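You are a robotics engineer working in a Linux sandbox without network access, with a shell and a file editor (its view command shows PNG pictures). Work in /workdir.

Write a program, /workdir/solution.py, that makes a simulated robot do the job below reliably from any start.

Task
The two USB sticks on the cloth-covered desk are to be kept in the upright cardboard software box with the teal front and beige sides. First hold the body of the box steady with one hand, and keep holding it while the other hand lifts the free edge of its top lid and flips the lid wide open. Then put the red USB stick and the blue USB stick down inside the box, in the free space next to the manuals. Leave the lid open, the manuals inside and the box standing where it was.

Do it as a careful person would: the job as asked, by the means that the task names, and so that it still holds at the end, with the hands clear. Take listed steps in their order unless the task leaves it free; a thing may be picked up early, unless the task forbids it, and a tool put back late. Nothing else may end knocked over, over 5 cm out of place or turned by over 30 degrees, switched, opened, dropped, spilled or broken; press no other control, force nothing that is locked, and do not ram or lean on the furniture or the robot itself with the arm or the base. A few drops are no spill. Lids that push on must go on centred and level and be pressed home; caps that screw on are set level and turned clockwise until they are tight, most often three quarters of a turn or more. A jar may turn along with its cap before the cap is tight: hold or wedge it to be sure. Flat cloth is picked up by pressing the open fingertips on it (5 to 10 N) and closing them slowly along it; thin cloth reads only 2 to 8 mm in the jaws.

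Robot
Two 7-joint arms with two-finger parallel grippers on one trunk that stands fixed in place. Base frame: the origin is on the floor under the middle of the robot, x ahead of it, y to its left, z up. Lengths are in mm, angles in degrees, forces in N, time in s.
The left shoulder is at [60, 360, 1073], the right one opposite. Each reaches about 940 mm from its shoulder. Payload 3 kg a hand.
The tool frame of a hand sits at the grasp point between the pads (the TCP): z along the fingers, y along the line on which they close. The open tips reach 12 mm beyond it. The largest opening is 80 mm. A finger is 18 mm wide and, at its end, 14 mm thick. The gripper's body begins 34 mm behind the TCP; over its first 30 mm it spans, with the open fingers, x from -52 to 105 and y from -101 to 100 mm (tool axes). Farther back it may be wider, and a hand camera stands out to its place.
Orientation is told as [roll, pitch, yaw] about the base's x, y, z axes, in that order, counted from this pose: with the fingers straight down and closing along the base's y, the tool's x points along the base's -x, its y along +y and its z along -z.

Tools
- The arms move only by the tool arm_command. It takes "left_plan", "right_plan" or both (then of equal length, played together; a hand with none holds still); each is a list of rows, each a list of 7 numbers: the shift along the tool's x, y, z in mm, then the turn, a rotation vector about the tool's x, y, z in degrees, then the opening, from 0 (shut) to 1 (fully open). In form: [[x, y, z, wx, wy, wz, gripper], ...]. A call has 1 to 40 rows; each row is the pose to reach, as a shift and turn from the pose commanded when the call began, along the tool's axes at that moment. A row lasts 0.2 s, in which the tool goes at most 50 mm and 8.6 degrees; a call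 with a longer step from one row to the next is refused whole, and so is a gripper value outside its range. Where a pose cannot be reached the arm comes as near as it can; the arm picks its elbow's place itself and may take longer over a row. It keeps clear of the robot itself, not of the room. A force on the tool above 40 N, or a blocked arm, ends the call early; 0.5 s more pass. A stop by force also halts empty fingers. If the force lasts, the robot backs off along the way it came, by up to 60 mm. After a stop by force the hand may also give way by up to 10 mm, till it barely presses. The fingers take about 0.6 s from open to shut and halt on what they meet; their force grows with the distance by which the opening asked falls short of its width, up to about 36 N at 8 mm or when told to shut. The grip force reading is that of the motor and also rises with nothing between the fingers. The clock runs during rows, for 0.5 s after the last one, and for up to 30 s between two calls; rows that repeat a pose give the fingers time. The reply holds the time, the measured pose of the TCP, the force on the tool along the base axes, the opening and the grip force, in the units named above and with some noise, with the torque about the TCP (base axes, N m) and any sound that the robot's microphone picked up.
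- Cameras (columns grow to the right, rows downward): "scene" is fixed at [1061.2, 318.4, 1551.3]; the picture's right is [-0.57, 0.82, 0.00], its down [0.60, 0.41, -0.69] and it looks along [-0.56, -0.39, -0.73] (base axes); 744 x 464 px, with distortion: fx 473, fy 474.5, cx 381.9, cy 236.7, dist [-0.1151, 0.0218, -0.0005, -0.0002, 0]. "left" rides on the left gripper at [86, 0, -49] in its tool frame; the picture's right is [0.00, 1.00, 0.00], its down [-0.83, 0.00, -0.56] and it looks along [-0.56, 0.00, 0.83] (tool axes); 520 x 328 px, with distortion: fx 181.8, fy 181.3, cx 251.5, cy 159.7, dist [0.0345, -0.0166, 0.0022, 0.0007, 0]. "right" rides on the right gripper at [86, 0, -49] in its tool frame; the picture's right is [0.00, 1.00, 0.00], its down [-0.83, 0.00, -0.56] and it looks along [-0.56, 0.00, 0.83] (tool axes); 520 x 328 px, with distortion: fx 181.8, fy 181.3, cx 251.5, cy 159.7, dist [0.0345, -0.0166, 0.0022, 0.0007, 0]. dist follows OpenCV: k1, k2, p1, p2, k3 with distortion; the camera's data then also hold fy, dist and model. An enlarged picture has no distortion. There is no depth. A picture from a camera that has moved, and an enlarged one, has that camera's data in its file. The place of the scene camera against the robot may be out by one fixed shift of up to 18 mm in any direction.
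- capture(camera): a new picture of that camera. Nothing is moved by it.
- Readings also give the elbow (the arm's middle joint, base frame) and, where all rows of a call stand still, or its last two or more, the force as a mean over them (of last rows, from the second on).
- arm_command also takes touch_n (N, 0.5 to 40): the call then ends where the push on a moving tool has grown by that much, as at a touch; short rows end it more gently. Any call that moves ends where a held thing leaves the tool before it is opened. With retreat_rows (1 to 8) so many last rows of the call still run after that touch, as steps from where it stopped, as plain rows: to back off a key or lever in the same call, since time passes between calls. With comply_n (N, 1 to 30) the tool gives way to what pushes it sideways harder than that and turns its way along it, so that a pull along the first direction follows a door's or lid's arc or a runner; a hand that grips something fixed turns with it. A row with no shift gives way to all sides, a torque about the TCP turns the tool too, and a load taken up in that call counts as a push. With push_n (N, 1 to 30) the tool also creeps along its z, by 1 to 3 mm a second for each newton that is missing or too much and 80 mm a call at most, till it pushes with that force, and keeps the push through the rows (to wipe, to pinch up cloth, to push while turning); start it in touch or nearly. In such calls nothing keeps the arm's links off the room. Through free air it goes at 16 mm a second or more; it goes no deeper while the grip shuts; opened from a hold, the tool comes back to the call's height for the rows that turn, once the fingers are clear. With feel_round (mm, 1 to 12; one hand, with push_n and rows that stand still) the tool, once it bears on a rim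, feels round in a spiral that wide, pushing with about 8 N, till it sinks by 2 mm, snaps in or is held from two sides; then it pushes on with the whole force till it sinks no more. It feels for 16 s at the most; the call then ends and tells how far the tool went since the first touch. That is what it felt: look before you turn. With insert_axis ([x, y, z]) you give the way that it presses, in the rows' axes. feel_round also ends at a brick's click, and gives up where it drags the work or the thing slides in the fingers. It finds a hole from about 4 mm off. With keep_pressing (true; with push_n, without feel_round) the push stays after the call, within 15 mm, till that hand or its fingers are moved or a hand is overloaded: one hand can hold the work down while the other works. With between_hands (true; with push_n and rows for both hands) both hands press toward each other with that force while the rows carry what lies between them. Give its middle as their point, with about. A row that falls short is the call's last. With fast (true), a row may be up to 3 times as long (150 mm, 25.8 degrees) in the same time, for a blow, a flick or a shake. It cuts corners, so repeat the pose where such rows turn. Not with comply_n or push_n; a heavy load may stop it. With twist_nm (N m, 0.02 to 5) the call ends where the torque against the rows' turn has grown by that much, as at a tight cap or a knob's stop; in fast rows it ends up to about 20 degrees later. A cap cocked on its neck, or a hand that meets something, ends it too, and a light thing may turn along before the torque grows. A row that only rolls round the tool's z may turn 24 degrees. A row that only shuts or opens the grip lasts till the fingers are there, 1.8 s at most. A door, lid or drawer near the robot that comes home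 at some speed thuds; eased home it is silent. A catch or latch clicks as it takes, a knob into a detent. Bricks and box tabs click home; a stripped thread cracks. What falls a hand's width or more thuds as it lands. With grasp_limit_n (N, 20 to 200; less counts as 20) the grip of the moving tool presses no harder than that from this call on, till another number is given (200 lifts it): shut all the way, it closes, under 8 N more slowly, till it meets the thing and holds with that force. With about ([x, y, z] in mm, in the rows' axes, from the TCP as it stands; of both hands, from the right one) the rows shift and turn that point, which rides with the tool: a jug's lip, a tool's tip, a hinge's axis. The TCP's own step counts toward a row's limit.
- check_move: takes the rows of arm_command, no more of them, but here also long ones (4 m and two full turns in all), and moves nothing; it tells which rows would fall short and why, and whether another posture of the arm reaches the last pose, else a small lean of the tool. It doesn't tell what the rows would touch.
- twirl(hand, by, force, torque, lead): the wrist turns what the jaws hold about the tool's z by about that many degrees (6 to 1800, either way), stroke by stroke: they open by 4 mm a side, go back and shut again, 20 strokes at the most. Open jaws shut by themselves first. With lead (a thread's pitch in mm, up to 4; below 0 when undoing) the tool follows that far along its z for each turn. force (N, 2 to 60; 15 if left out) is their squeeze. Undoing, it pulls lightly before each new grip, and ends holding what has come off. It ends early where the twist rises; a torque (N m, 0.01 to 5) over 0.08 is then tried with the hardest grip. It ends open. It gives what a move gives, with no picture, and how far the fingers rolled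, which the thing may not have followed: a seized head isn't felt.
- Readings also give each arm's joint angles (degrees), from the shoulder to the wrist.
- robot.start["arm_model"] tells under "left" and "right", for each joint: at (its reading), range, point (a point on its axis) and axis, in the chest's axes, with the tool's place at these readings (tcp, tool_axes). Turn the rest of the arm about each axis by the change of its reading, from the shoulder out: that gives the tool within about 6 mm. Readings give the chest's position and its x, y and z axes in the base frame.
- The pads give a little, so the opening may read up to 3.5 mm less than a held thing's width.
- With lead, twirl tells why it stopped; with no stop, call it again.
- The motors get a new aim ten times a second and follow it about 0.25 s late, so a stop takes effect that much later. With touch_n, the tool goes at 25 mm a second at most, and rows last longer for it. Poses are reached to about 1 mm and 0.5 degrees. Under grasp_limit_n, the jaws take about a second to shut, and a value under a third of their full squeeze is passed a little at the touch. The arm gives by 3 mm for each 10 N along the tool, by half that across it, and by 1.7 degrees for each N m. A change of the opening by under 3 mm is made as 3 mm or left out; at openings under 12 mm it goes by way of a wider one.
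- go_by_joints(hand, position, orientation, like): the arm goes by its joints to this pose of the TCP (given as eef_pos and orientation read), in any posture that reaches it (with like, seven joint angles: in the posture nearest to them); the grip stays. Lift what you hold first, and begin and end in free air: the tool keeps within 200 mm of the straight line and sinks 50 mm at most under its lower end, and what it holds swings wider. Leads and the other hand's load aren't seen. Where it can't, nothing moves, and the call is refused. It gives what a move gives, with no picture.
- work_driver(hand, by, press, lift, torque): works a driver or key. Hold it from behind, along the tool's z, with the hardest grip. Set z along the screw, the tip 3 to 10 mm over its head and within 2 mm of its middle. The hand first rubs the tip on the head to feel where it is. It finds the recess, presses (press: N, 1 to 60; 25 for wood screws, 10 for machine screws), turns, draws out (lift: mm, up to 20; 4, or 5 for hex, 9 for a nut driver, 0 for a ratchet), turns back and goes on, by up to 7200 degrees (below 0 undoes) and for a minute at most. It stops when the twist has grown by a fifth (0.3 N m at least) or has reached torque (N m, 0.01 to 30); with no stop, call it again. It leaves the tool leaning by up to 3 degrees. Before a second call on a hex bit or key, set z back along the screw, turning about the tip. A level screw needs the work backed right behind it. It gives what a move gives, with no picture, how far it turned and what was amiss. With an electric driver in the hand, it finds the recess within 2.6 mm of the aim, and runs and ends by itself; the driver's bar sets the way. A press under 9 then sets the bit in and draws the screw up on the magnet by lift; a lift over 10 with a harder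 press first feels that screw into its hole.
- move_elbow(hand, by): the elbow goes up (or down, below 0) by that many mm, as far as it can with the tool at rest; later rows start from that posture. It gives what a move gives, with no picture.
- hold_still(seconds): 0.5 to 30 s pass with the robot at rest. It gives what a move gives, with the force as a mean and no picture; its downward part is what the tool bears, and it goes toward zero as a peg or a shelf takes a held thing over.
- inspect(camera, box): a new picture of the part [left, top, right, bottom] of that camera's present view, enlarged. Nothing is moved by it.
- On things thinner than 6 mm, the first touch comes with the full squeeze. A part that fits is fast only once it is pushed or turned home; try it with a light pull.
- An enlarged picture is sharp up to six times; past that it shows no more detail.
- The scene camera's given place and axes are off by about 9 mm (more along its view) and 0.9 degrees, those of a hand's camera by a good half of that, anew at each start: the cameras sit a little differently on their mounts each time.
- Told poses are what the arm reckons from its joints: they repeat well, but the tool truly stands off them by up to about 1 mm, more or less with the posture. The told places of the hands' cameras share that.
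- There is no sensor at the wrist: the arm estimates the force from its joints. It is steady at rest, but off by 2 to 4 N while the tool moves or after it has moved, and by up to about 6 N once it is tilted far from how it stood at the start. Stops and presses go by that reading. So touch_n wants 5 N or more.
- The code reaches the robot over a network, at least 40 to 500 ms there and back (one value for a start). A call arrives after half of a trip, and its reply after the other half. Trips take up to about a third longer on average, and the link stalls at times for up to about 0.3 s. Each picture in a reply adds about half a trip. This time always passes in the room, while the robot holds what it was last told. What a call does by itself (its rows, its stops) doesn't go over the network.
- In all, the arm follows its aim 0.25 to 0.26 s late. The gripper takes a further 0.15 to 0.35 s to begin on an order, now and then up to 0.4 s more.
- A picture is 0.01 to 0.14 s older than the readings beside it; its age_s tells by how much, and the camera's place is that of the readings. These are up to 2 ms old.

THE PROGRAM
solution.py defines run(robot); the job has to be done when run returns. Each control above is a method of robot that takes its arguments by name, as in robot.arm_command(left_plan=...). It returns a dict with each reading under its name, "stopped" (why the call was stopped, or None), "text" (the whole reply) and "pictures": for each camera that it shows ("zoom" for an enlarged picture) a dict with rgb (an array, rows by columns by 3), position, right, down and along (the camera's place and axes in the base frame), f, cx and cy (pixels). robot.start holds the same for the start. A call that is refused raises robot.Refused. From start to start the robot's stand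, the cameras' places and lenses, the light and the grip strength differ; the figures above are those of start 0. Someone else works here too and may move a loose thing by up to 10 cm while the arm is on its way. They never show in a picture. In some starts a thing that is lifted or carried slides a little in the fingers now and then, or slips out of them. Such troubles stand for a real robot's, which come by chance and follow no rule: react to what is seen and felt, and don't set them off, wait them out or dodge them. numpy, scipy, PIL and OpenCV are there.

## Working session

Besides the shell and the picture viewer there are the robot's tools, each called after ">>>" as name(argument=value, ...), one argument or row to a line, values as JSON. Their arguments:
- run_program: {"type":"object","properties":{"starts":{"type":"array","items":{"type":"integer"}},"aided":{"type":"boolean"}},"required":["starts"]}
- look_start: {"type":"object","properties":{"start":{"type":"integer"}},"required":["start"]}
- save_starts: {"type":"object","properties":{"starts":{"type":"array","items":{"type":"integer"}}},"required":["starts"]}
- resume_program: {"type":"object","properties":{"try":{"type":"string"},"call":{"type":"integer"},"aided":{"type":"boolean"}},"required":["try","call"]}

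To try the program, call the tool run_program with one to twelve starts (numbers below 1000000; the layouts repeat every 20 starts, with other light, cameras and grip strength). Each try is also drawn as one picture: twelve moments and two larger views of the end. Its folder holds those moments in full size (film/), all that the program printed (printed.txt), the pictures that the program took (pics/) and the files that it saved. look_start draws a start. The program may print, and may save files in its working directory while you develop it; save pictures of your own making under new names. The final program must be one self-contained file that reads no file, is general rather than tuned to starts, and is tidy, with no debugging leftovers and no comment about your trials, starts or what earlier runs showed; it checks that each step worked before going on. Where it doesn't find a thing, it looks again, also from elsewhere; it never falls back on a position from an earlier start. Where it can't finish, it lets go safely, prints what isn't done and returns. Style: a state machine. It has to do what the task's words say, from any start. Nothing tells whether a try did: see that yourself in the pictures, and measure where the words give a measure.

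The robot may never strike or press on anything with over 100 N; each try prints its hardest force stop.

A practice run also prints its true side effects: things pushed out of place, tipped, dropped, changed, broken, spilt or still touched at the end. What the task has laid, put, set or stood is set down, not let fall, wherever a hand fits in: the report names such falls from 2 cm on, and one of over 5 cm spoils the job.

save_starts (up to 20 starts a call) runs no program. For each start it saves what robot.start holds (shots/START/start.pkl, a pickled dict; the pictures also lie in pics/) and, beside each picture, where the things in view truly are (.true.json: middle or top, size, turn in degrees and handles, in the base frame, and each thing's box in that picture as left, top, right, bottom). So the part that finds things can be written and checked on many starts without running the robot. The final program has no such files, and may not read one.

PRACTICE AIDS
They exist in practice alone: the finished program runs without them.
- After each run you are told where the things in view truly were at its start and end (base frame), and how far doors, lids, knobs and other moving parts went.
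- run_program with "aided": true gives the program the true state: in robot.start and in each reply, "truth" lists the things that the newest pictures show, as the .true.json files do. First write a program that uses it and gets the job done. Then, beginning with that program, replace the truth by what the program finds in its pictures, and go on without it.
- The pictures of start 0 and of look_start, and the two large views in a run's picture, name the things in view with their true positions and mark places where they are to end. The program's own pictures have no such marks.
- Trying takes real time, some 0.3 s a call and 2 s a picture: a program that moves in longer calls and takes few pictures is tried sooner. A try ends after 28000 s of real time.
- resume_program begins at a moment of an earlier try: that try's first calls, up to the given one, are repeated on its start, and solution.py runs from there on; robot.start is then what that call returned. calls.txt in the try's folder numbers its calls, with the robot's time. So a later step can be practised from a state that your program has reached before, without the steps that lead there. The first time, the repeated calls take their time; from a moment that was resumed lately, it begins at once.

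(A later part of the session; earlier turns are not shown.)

View /workdir/dev/m0.png

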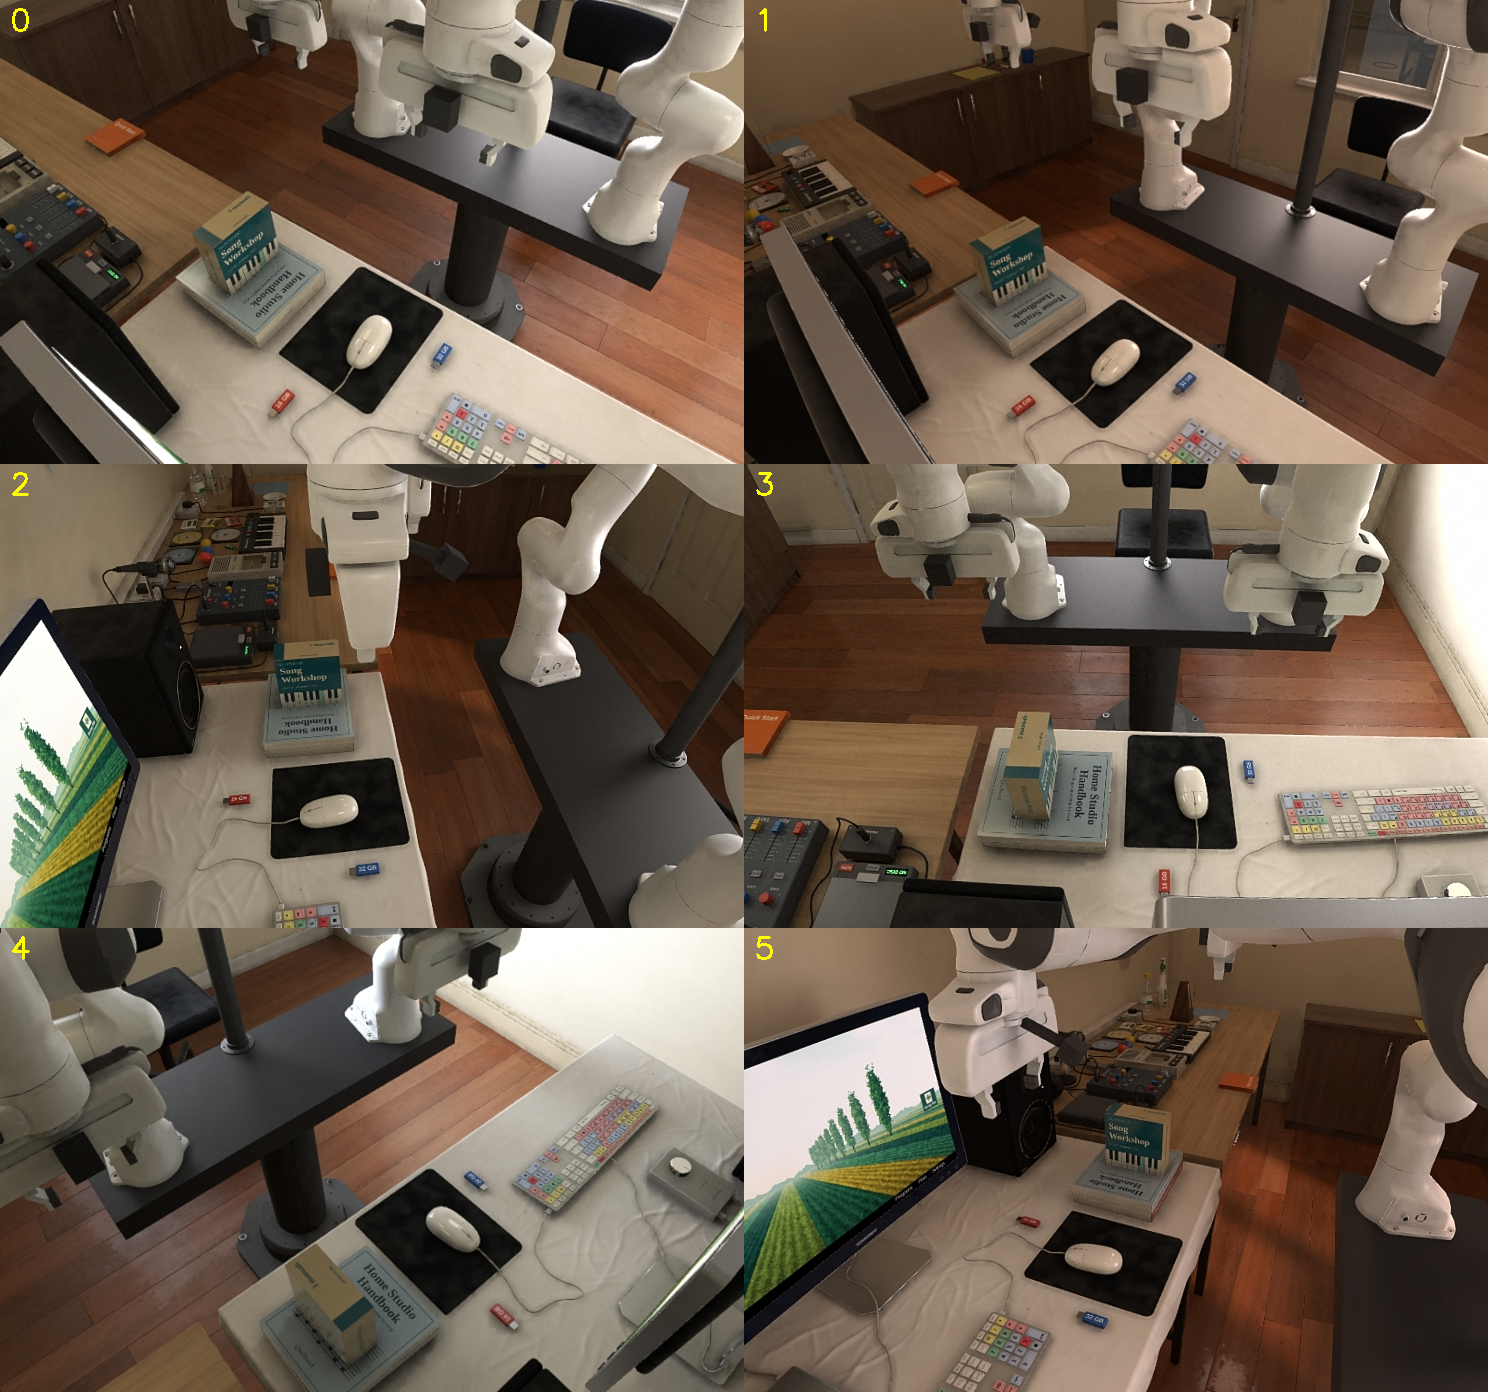

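View /workdir/dev/m1.png

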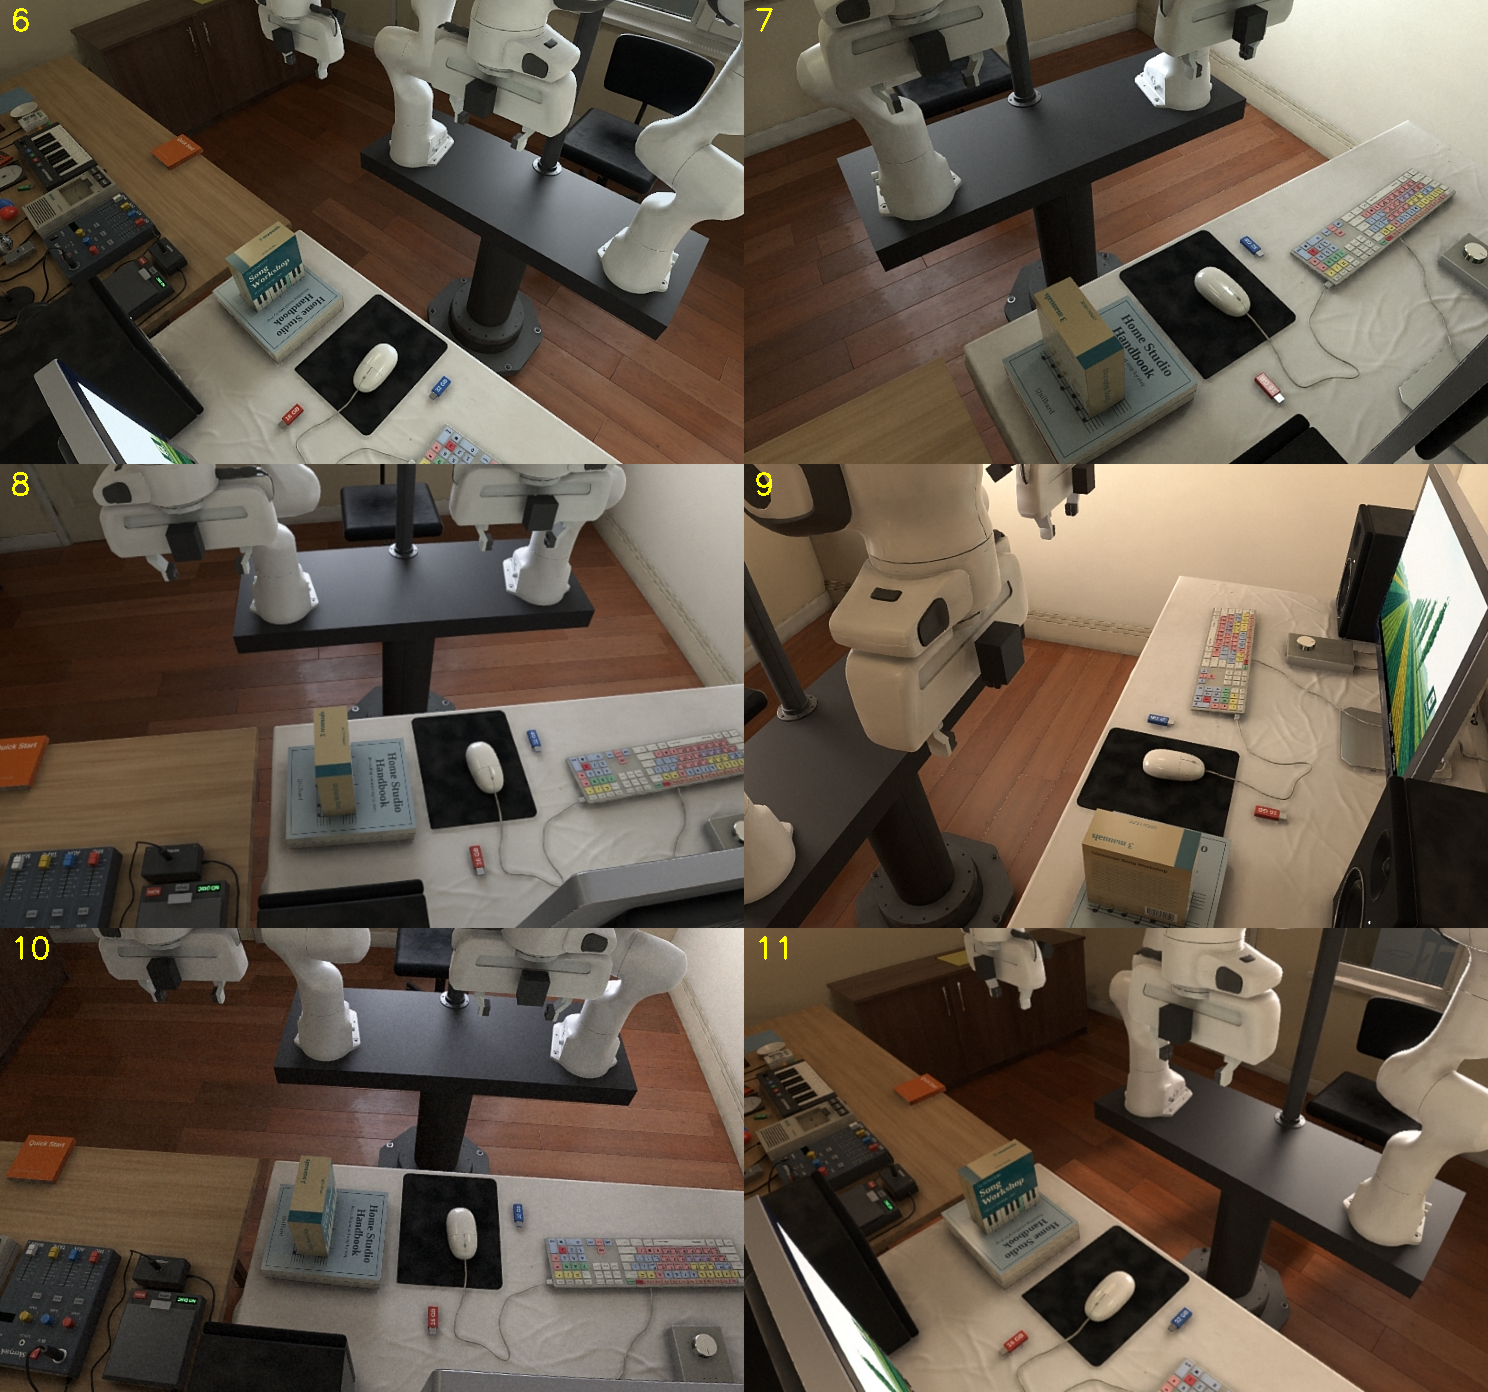

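```bash
cd /workdir; cat > dev/lib.py <<'EOF'
import numpy as np, cv2, time
from scipy.spatial.transform import Rotation as Rot
np.set_printoptions(precision=1, suppress=True, linewidth=200)
DOWN = np.diag([-1.0, 1.0, -1.0])
def rot_of(rpy): return Rot.from_euler('xyz', rpy, degrees=True).as_matrix() @ DOWN
def rpy_of(R): return Rot.from_matrix(R @ DOWN.T).as_euler('xyz', degrees=True)
def turn(axis, deg):
    a = np.array(axis, float); return Rot.from_rotvec(a / np.linalg.norm(a) * np.radians(deg)).as_matrix()
def frame(z, y):
    z = np.array(z, float); z /= np.linalg.norm(z)
    y = np.array(y, float); y -= z * (y @ z); y /= np.linalg.norm(y)
    return np.column_stack([np.cross(y, z), y, z])
class Bot:
    def __init__(s, robot):
        s.r = robot; s.last = robot.start; s.grip = {h: min(1, robot.start[h + '_opening'] / 80) for h in ('left', 'right')}
        s.n = 0
    def pose(s, h): return np.array(s.last[h + '_eef_pos'], float), rot_of(s.last[h + '_orientation'])
    def note(s, rep, tag=''):
        if 'left_eef_pos' in rep: s.last = rep
        return rep
    def show(s, tag, h):
        r = s.last
        print(tag, 't=%.1f' % r['time_s'], h, r[h + '_eef_pos'], r[h + '_orientation'], 'F', r[h + '_contact_force'], 'M', r[h+'_moment'], 'open', r[h + '_opening'], r[h + '_gripper_force'], 'q', r[h + '_joint angles'], 'STOP' if r['stopped'] else '', r['stopped'] or '')
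    def rows(s, h, way, step=40, ang=7.5):
        p0, R0 = s.pose(h); p, R = p0, R0; out = []
        for w in way:
            q, Q = np.array(w[0], float), (R if w[1] is None else w[1])
            g = s.grip[h] if len(w) < 3 or w[2] is None else w[2]
            rv = Rot.from_matrix(R.T @ Q).as_rotvec()
            n = int(max(1, np.ceil(np.linalg.norm(q - p) / step), np.ceil(np.degrees(np.linalg.norm(rv)) / ang)))
            for i in range(1, n + 1):
                pi = p + (q - p) * i / n; Ri = R @ Rot.from_rotvec(rv * i / n).as_matrix()
                out.append([*(R0.T @ (pi - p0)), *np.degrees(Rot.from_matrix(R0.T @ Ri).as_rotvec()), g])
            p, R = q, Q; s.grip[h] = g
        return [[float(v) for v in r] for r in out]
    def move(s, h, *way, step=40, ang=7.5, tag='move', **kw):
        rows = s.rows(h, way, step, ang)
        rep = s.note(s.r.arm_command(**{h + '_plan': rows}, **kw)); s.show(tag, h); return rep
    def joints(s, h, p, R, like=None):
        kw = {} if like is None else {'like': [float(v) for v in like]}
        rep = s.note(s.r.go_by_joints(hand=h, position=[float(v) for v in p], orientation=[float(v) for v in rpy_of(R)], **kw)); s.show('joints', h); return rep
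def project(c, P):
    d = np.atleast_2d(P) - c['position']
    z = d @ c['along']; x = d @ c['right'] / z; y = d @ c['down'] / z
    k = c.get('dist')
    if k is not None:
        r2 = x * x + y * y; f = 1 + k[0] * r2 + k[1] * r2 ** 2 + k[4] * r2 ** 3
        x, y = x * f + 2 * k[2] * x * y + k[3] * (r2 + 2 * x * x), y * f + k[2] * (r2 + 2 * y * y) + 2 * k[3] * x * y
    return np.column_stack([c['cx'] + c['f'] * x, c['cy'] + c.get('fy', c['f']) * y])
EOF
cat > dev/e1.py <<'EOF'
def run(robot):
    b = Bot(robot)
    T = {t['name']: t for t in robot.start['truth']} if isinstance(robot.start['truth'], list) else robot.start['truth']
    print(robot.start['truth'])
    c = np.array(T['software box']['centre']); top = c + [0, 0, 68.5]
    sc = robot.start['pictures']['scene']
    u = project(sc, top)[0]
    z = robot.inspect(camera='scene', box=[int(u[0] - 62), int(u[1] - 40), int(u[0] + 62), int(u[1] + 40)])
    print(z.keys(), z['text'], {k: {kk: (vv.shape if kk == 'rgb' else vv) for kk, vv in v.items()} for k, v in z['pictures'].items()})
    # right hand above box
    r = b.move('right', (top + [-20, 0, 130], DOWN))
    print(r['text'], r['pictures'].keys())
    cam = robot.capture(camera='right')['pictures']['right']
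    u = project(cam, top)[0]
    z = robot.inspect(camera='right', box=[int(u[0] - 100), int(u[1] - 70), int(u[0] + 100), int(u[1] + 70)])
    print(z['text'], {k: {kk: (vv.shape if kk == 'rgb' else vv) for kk, vv in v.items()} for k, v in z['pictures'].items()})
    b.move('right', (top + [-250, -200, 200], DOWN))
    # left hand looking at front edge
    R = turn([0, 0, 1], -90) @ DOWN
    R = turn([1, 0, 0], -35) @ R
    b.move('left', (top + [0, 200, 150], R))
    b.move('left', (top + [0, 110, 50], R))
    cam = robot.capture(camera='left')['pictures']['left']
    u = project(cam, top + [0, 29, 0])[0]
    z = robot.inspect(camera='left', box=[int(u[0] - 100), int(u[1] - 70), int(u[0] + 100), int(u[1] + 70)])
EOF
cat dev/lib.py dev/e1.py > solution.py
```

```text
(no output)
```

>>> run_program(
  starts=[0],
  aided=true,
)

```text
start 0: the program ran to its end; ended at 12 s after 9 calls; force stops 0; side effects: none; picture: runs/002_start0/film.png
truly, at the start (base frame, mm): software box middle [700.0, -239.0, 868.0], turned 180.0 degrees; software box lid middle [700.0, -239.0, 937.0], turned to -0.0 degrees (shut 0.0, open 170.0); usb stick middle [865.0, 0.0, 755.0], turned -90.0 degrees; usb stick middle [625.0, 180.0, 755.0], turned -90.0 degrees; handbook cover middle [711.0, -220.0, 799.0], turned to -0.0 degrees (shut 0.0, open 175.0); handbook middle [710.0, -220.0, 787.0], turned -91.0 degrees; left mouse button middle [710.0, 74.0, 774.0], slid to -0.0 (shut 0.0, open 1.0)
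truly, at the end (base frame, mm): software box middle [700.0, -239.0, 868.0], turned 180.0 degrees; software box lid middle [700.0, -239.0, 937.0], turned to -0.0 degrees (shut 0.0, open 170.0); usb stick middle [865.0, 0.0, 755.0], turned -90.0 degrees; usb stick middle [625.0, 180.0, 755.0], turned -90.0 degrees; handbook cover middle [711.0, -220.0, 799.0], turned to -0.0 degrees (shut 0.0, open 175.0); handbook middle [710.0, -220.0, 787.0], turned -91.0 degrees; course book middle [710.0, -221.0, 762.0], turned -91.0 degrees; right mouse button middle [713.0, 44.0, 774.0], slid to -0.0 (shut 0.0, open 1.0); mouse mat middle [663.0, 32.0, 751.0], turned -90.0 degrees; computer mouse middle [677.0, 55.0, 770.0], turned -84.0 degrees; left mouse button middle [710.0, 74.0, 774.0], slid to -0.0 (shut 0.0, open 1.0); mouse cord middle [844.0, 108.0, 753.0]; studio speaker middle [1112.0, -234.0, 891.0], turned -90.0 degrees; keypad enter key middle [695.0, 247.0, 759.0], slid to -0.0 (shut 0.0, open 2.0); keypad plus key middle [723.0, 248.0, 762.0], slid to -0.0 (shut 0.0, open 2.0); keypad minus key middle [742.0, 249.0, 764.0], slid to -0.0 (shut 0.0, open 2.0)
truly, parts that move: software box lid turns from 0 (shut) to 170 (open) degrees: -0 at the start, -0 to -0 on the way, -0 at the end; handbook cover turns from 0 (shut) to 175 (open) degrees: -0 at the start, -0 to -0 on the way, -0 at the end; left mouse button slides from 0 (shut) to 1 (open) mm: -0 at the start, -0 to -0 on the way, -0 at the end; right mouse button slides from 0 (shut) to 1 (open) mm: -0 at the start, -0 to -0 on the way, -0 at the end; lid release key slides from 0 (shut) to 2 (open) mm: -0 at the start, -0 to -0 on the way, -0 at the end; keypad plus key slides from 0 (shut) to 2 (open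) mm: -0 at the start, -0 to -0 on the way, -0 at the end; keypad enter key slides from 0 (shut) to 2 (open) mm: -0 at the start, -0 to -0 on the way, -0 at the end; keypad minus key slides from 0 (shut) to 2 (open) mm: -0 at the start, -0 to -0 on the way, -0 at the end
1.0, 0.0], 'pivot': [615.0, -219.0, 799.0], 'now': -0.0, 'shut_open': [0.0, 175.0]}, {'name': 'handbook', 'centre': [710.0, -220.0, 787.0], 'size': [231.0, 194.0, 25.0], 'yaw': -91.0, 'tilt': 0, 'foot_top_z': [775.0, 800.0]}, {'name': 'left mouse button', 'centre': [710.0, 74.0, 774.0], 'handles': [[712.0, 75.0, 778.0]], 'moves': 'slides', 'axis': [0.0, 0.0, -1.0], 'now': -0.0, 'shut_open': [0.0, 1.0]}]
dict_keys(['stopped', 'text', '5.67 times; it has an f, cx and cy of its own', 'truth', 'pictures']) 5.67 times; it has an f, cx and cy of its own {'zoom': {'position': array([1061.2,  318.4, 1551.3]), 'right': array([-0.6,  0.8,  0. ]), 'down': array([ 0.6,  0.4, -0.7]), 'along': array([-0.6, -0.4, -0.7]), 'f': 2680.2, 'cx': 1160.8, 'cy': 309.5, 'age_s': 0.03, 'rgb': (462, 744, 3)}}
move t=2.4 right [679.8, -239.4, 1067.1] [0.0, 0.2, 0.0] F [-0.1, 0.0, -1.5] M [-0.02, 0.01, -0.01] open 79.9 0.0 q [5.4, 15.0, 6.2, 99.4, -1.7, 66.0, 12.1]  
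time_s: 2.4
left_eef_pos: [605.7, 135.3, 1208.0]
left_orientation: [0.3, -0.2, -0.2]
left_contact_force: [-0.9, -0.6, 1.0]
left_moment: [0.03, 0.14, 0.06]
left_opening: 79.9
left_gripper_force: 0.1
left_joint angles: [18.3, 5.3, 4.4, 91.8, -0.7, 82.9, 22.6]
left_elbow: [163.8, 318.8, 1380.0]
right_eef_pos: [679.8, -239.4, 1067.1]
right_orientation: [0.0, 0.2, 0.0]
right_contact_force: [-0.1, 0.0, -1.5]
right_moment: [-0.02, 0.01, -0.01]
right_opening: 79.9
right_gripper_force: 0.0
right_joint angles: [5.4, 15.0, 6.2, 99.4, -1.7, 66.0, 12.1]
right_elbow: [219.1, -336.0, 1357.1]
right joints allow a turn about the tool's z of: [110.0, -230.0]
chest position: [-0.5, 0.1, 1073.2]
chest axes: [[1.0, 0.0001, 0.0004], [-0.0001, 1.0, 0.0], [-0.0004, 0.0, 1.0]] dict_keys([])
2.34 times; it has an f, cx and cy of its own {'zoom': {'position': array([ 593.5, -238.2, 1115.4]), 'right': array([ 0.,  1., -0.]), 'down': array([0.8, 0. , 0.6]), 'along': array([ 0.6, -0. , -0.8]), 'f': 425.6, 'cx': 261.3, 'cy': 188.8, 'age_s': 0.047, 'rgb': (327, 520, 3)}}
move t=5.9 right [450.0, -438.3, 1134.9] [0.1, 0.1, 0.0] F [-0.7, -0.4, -2.0] M [0.07, 0.24, -0.11] open 79.9 0.0 q [-5.0, -28.9, -5.4, 137.8, -2.7, 71.1, -8.9]  
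move t=9.4 left [700.3, -38.5, 1087.1] [0.2, -35.1, -90.1] F [-1.0, 1.8, 0.4] M [-0.12, -0.14, -0.01] open 79.9 0.0 q [10.5, 30.5, 20.3, 82.5, 25.8, 54.5, -75.9]  
move t=11.0 left [699.8, -129.2, 985.9] [0.1, -35.1, -90.1] F [-1.1, 1.2, 1.8] M [-0.11, -0.33, 0.05] open 79.9 0.1 q [19.1, 45.2, 20.0, 74.1, 21.9, 45.4, -72.1]
```

```bash
cd /workdir; ls -R runs | head -50; cat runs/002_start0/calls.txt; cat > dev/mont.py <<'EOF'
import sys, cv2, numpy as np
def mont(files, out, cols=2, w=744):
    ims = []
    for f in files:
        im = cv2.imread(f) if isinstance(f, str) else f
        im = cv2.resize(im, (w, int(round(im.shape[0] * w / im.shape[1]))), interpolation=cv2.INTER_CUBIC if w > im.shape[1] else cv2.INTER_AREA)
        if isinstance(f, str): cv2.putText(im, '/'.join(f.split('/')[-3::2]), (5, 16), 0, 0.5, (0, 255, 255), 1)
        ims.append(im)
    h = max(i.shape[0] for i in ims)
    ims = [np.pad(i, ((0, h - i.shape[0]), (0, 0), (0, 0))) for i in ims]
    while len(ims) % cols: ims.append(ims[0] * 0)
    cv2.imwrite(out, np.vstack([np.hstack(ims[i:i + cols]) for i in range(0, len(ims), cols)]))
if __name__ == '__main__':
    mont(sys.argv[3:], 'dev/m.png', int(sys.argv[1]), int(sys.argv[2]))
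EOF
python3 dev/mont.py 2 744 runs/002_start0/pics/*.png
```

```text
runs:
002_start0

runs/002_start0:
calls.txt
film
film.png
pics
printed.txt
solution.py

runs/002_start0/film:
00_0s.png
01_0s.png
02_6s.png
03_6s.png
04_6s.png
05_6s.png
06_11s.png
07_11s.png
08_11s.png
09_11s.png
10_12s.png
11_12s.png

runs/002_start0/pics:
000_left.json
000_left.png
000_right.json
000_right.png
000_scene.json
000_scene.png
001_zoom.json
001_zoom.png
003_right.json
003_right.png
004_zoom.json
004_zoom.png
010_left.json
010_left.png
011_zoom.json
011_zoom.png
1 0.2 s inspect
2 2.4 s arm_command
3 2.7 s capture
4 3.1 s inspect
5 5.9 s arm_command
6 9.4 s arm_command
7 11.0 s arm_command
8 11.3 s capture
9 11.8 s inspect
```

View /workdir/dev/m.png

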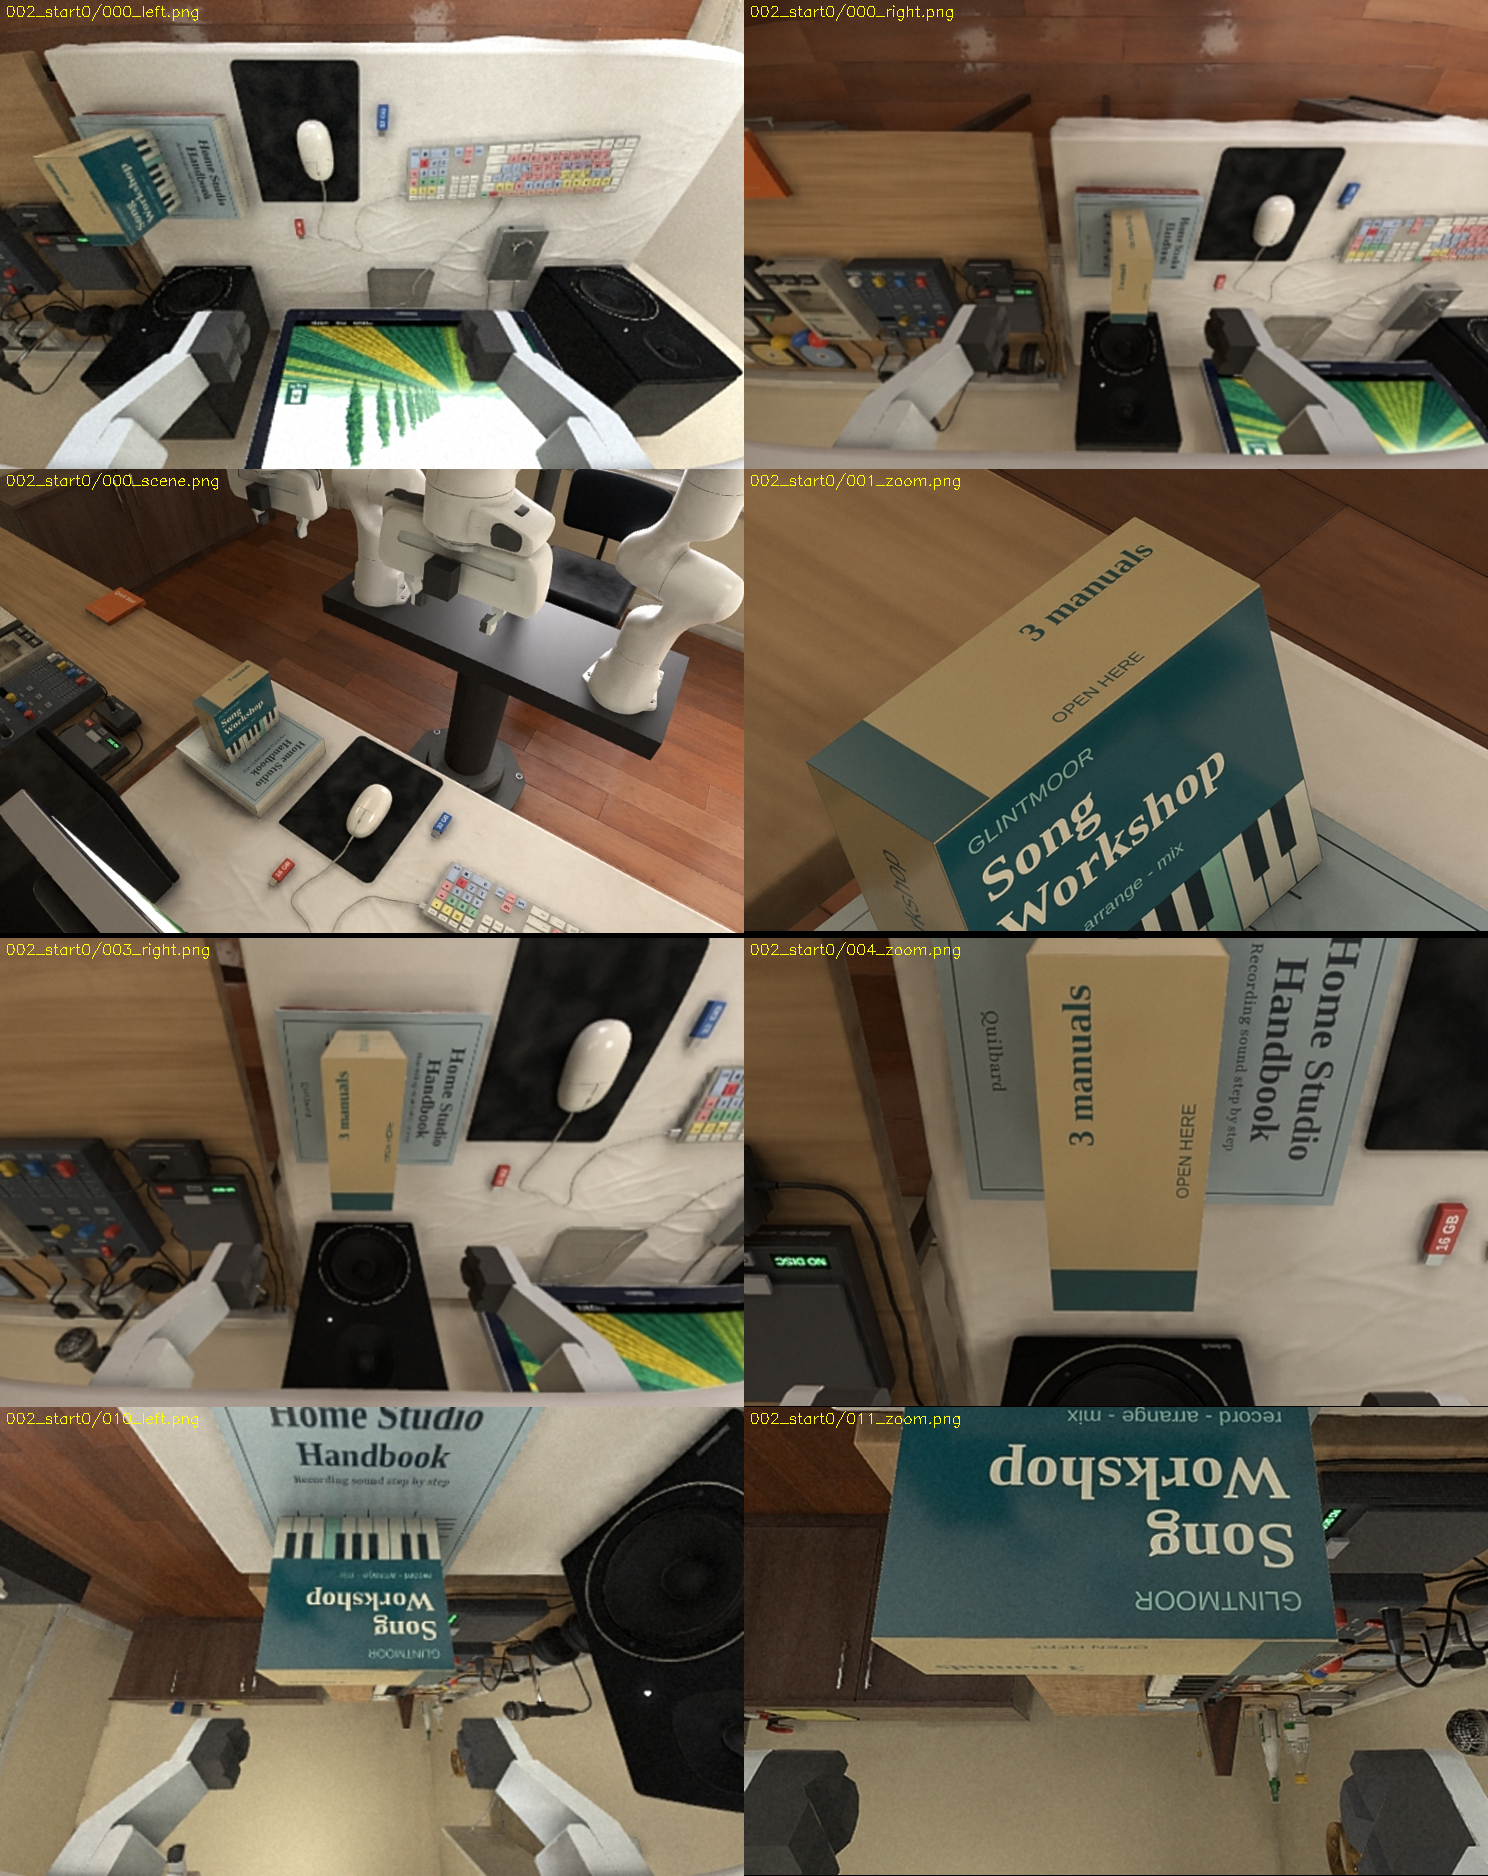

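```bash
cd /workdir; cat >> dev/lib.py <<'EOF'
class Arm:
    def __init__(s, start, h):
        m = start['arm_model'][h]; C = np.array(start['chest axes'], float).T; o = np.array(start['chest position'], float)
        s.q0 = np.array(m['at'], float); s.lo, s.hi = np.array(m['range'], float).T
        s.pt = np.array(m['point'], float) @ C.T + o; s.ax = np.array(m['axis'], float) @ C.T
        s.ax /= np.linalg.norm(s.ax, axis=1)[:, None]
        s.p0 = C @ np.array(m['tcp'], float) + o; s.R0 = C @ np.array(m['tool_axes'], float).T
        s.K = [np.array([[0, -a[2], a[1]], [a[2], 0, -a[0]], [-a[1], a[0], 0]]) for a in s.ax]
    def fk(s, q):
        R, t = np.eye(3), np.zeros(3); P = np.zeros((7, 3)); A = np.zeros((7, 3))
        for i, d in enumerate(np.radians(q - s.q0)):
            P[i], A[i] = R @ s.pt[i] + t, R @ s.ax[i]
            E = np.eye(3) + np.sin(d) * s.K[i] + (1 - np.cos(d)) * s.K[i] @ s.K[i]
            t = t + R @ (s.pt[i] - E @ s.pt[i]); R = R @ E
        return R @ s.p0 + t, R @ s.R0, P, A
    def ik(s, p, R, q, n=80, pad=0, centre=0.0):
        q = np.array(q, float); mid = (s.lo + s.hi) / 2; half = (s.hi - s.lo) / 2
        for it in range(n):
            x, X, P, A = s.fk(q)
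            e = np.r_[p - x, 300 * cv2.Rodrigues(R @ X.T)[0].ravel()]
            if np.linalg.norm(e) < 0.3 and (centre == 0 or it > n // 2): break
            J = np.vstack([np.cross(A, x - P).T, 300 * A.T])
            Ji = J.T @ np.linalg.inv(J @ J.T + 25 * np.eye(6))
            d = np.degrees(Ji @ e)
            if centre and it < n // 2: d += (np.eye(7) - Ji @ J) @ (-centre * ((q - mid) / half) ** 5)
            d *= min(1, 15 / (np.abs(d).max() + 1e-9))
            q = np.clip(q + d, s.lo + pad, s.hi - pad)
        return q, float(np.linalg.norm(e))
    def margin(s, q): return float(np.minimum(q - s.lo, s.hi - q).min())
EOF
cat > dev/k1.py <<'EOF'
exec(open('dev/lib.py').read())
import pickle
st=pickle.load(open('shots/0/start.pkl','rb'))
A={h:Arm(st,h) for h in ('left','right')}
print(A['right'].fk(np.array([5.4, 15.0, 6.2, 99.4, -1.7, 66.0, 12.1]))[:2], A['left'].fk(np.array([19.1, 45.2, 20.0, 74.1, 21.9, 45.4, -72.1]))[0])
rng=np.random.default_rng(0)
def sols(h,p,R,n=40):
    a=A[h]; out=[]
    for i in range(n):
        q,e=a.ik(np.array(p,float),R,rng.uniform(a.lo,a.hi)*0.8 if i else a.q0,n=160,centre=20)
        if e<1 and all(np.abs(q-o).max()>25 for o in out): out.append(q)
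    out.sort(key=lambda q:-a.margin(q))
    return out
if __name__=='__main__':
  for h in ('right','left'):
    for c in ([700,-239],[650,-289]):
        for th in (20,):
            R=turn([0,1,0],-(90-th))@DOWN
            print(h,c,th)
            for q in sols(h,[c[0]-69.5+10,c[1],880],R)[:6]:
                P=A[h].fk(q)[2]; print('   ',q,'m %.0f'%A[h].margin(q),'elbow',P[3],'wrist',P[5])
EOF
python3 dev/k1.py
```

```text
(array([ 680.1, -239.5, 1066.9]), array([[-1.,  0., -0.],
       [ 0.,  1., -0.],
       [ 0., -0., -1.]])) [ 699.7 -129.   985.9]
right [700, -239] 20
    [  60.8   29.   -44.2  131.9 -162.1   38.8 -168.2] m 2 elbow [ 210.  -209.  1320.9] wrist [ 475.5 -221.  1031.8]
    [ 145.2  -29.3 -133.2  135.4 -161.7   51.6 -209. ] m 0 elbow [ 261.6 -426.9 1321.1] wrist [ 472.3 -281.8 1023.1]
right [650, -289] 20
left [700, -239] 20
    [ 93.2  87.5 -70.4  76.9   1.1  16.9  87.7] m 11 elbow [ 119.9   39.4 1059.1] wrist [ 444.8 -151.   947.3]
    [-86.  -90.2 107.4  76.8   9.   17.1  82.8] m 9 elbow [ 116.2   39.4 1047.3] wrist [ 442.2 -151.6  940.3]
    [  25.8   67.    43.8   73.1 -127.2   68.7  117. ] m 2 elbow [ 317.9  172.  1141.9] wrist [ 459.7 -160.5  988.2]
left [650, -289] 20
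    [ 95.7  86.  -68.4  71.6  -4.5  25.2  92.5] m 13 elbow [ 104.9   36.7 1064.8] wrist [ 397.3 -201.   954.3]
    [-83.  -89.9 107.7  71.6   5.7  25.2  86.9] m 9 elbow [  99.1   36.8 1048.7] wrist [ 394.4 -201.1  946.2]
    [  38.1   66.1   35.1   67.3 -117.5   68.8  117.9] m 1 elbow [ 279.3  127.4 1139.5] wrist [ 410.1 -211.1  989.3]
```

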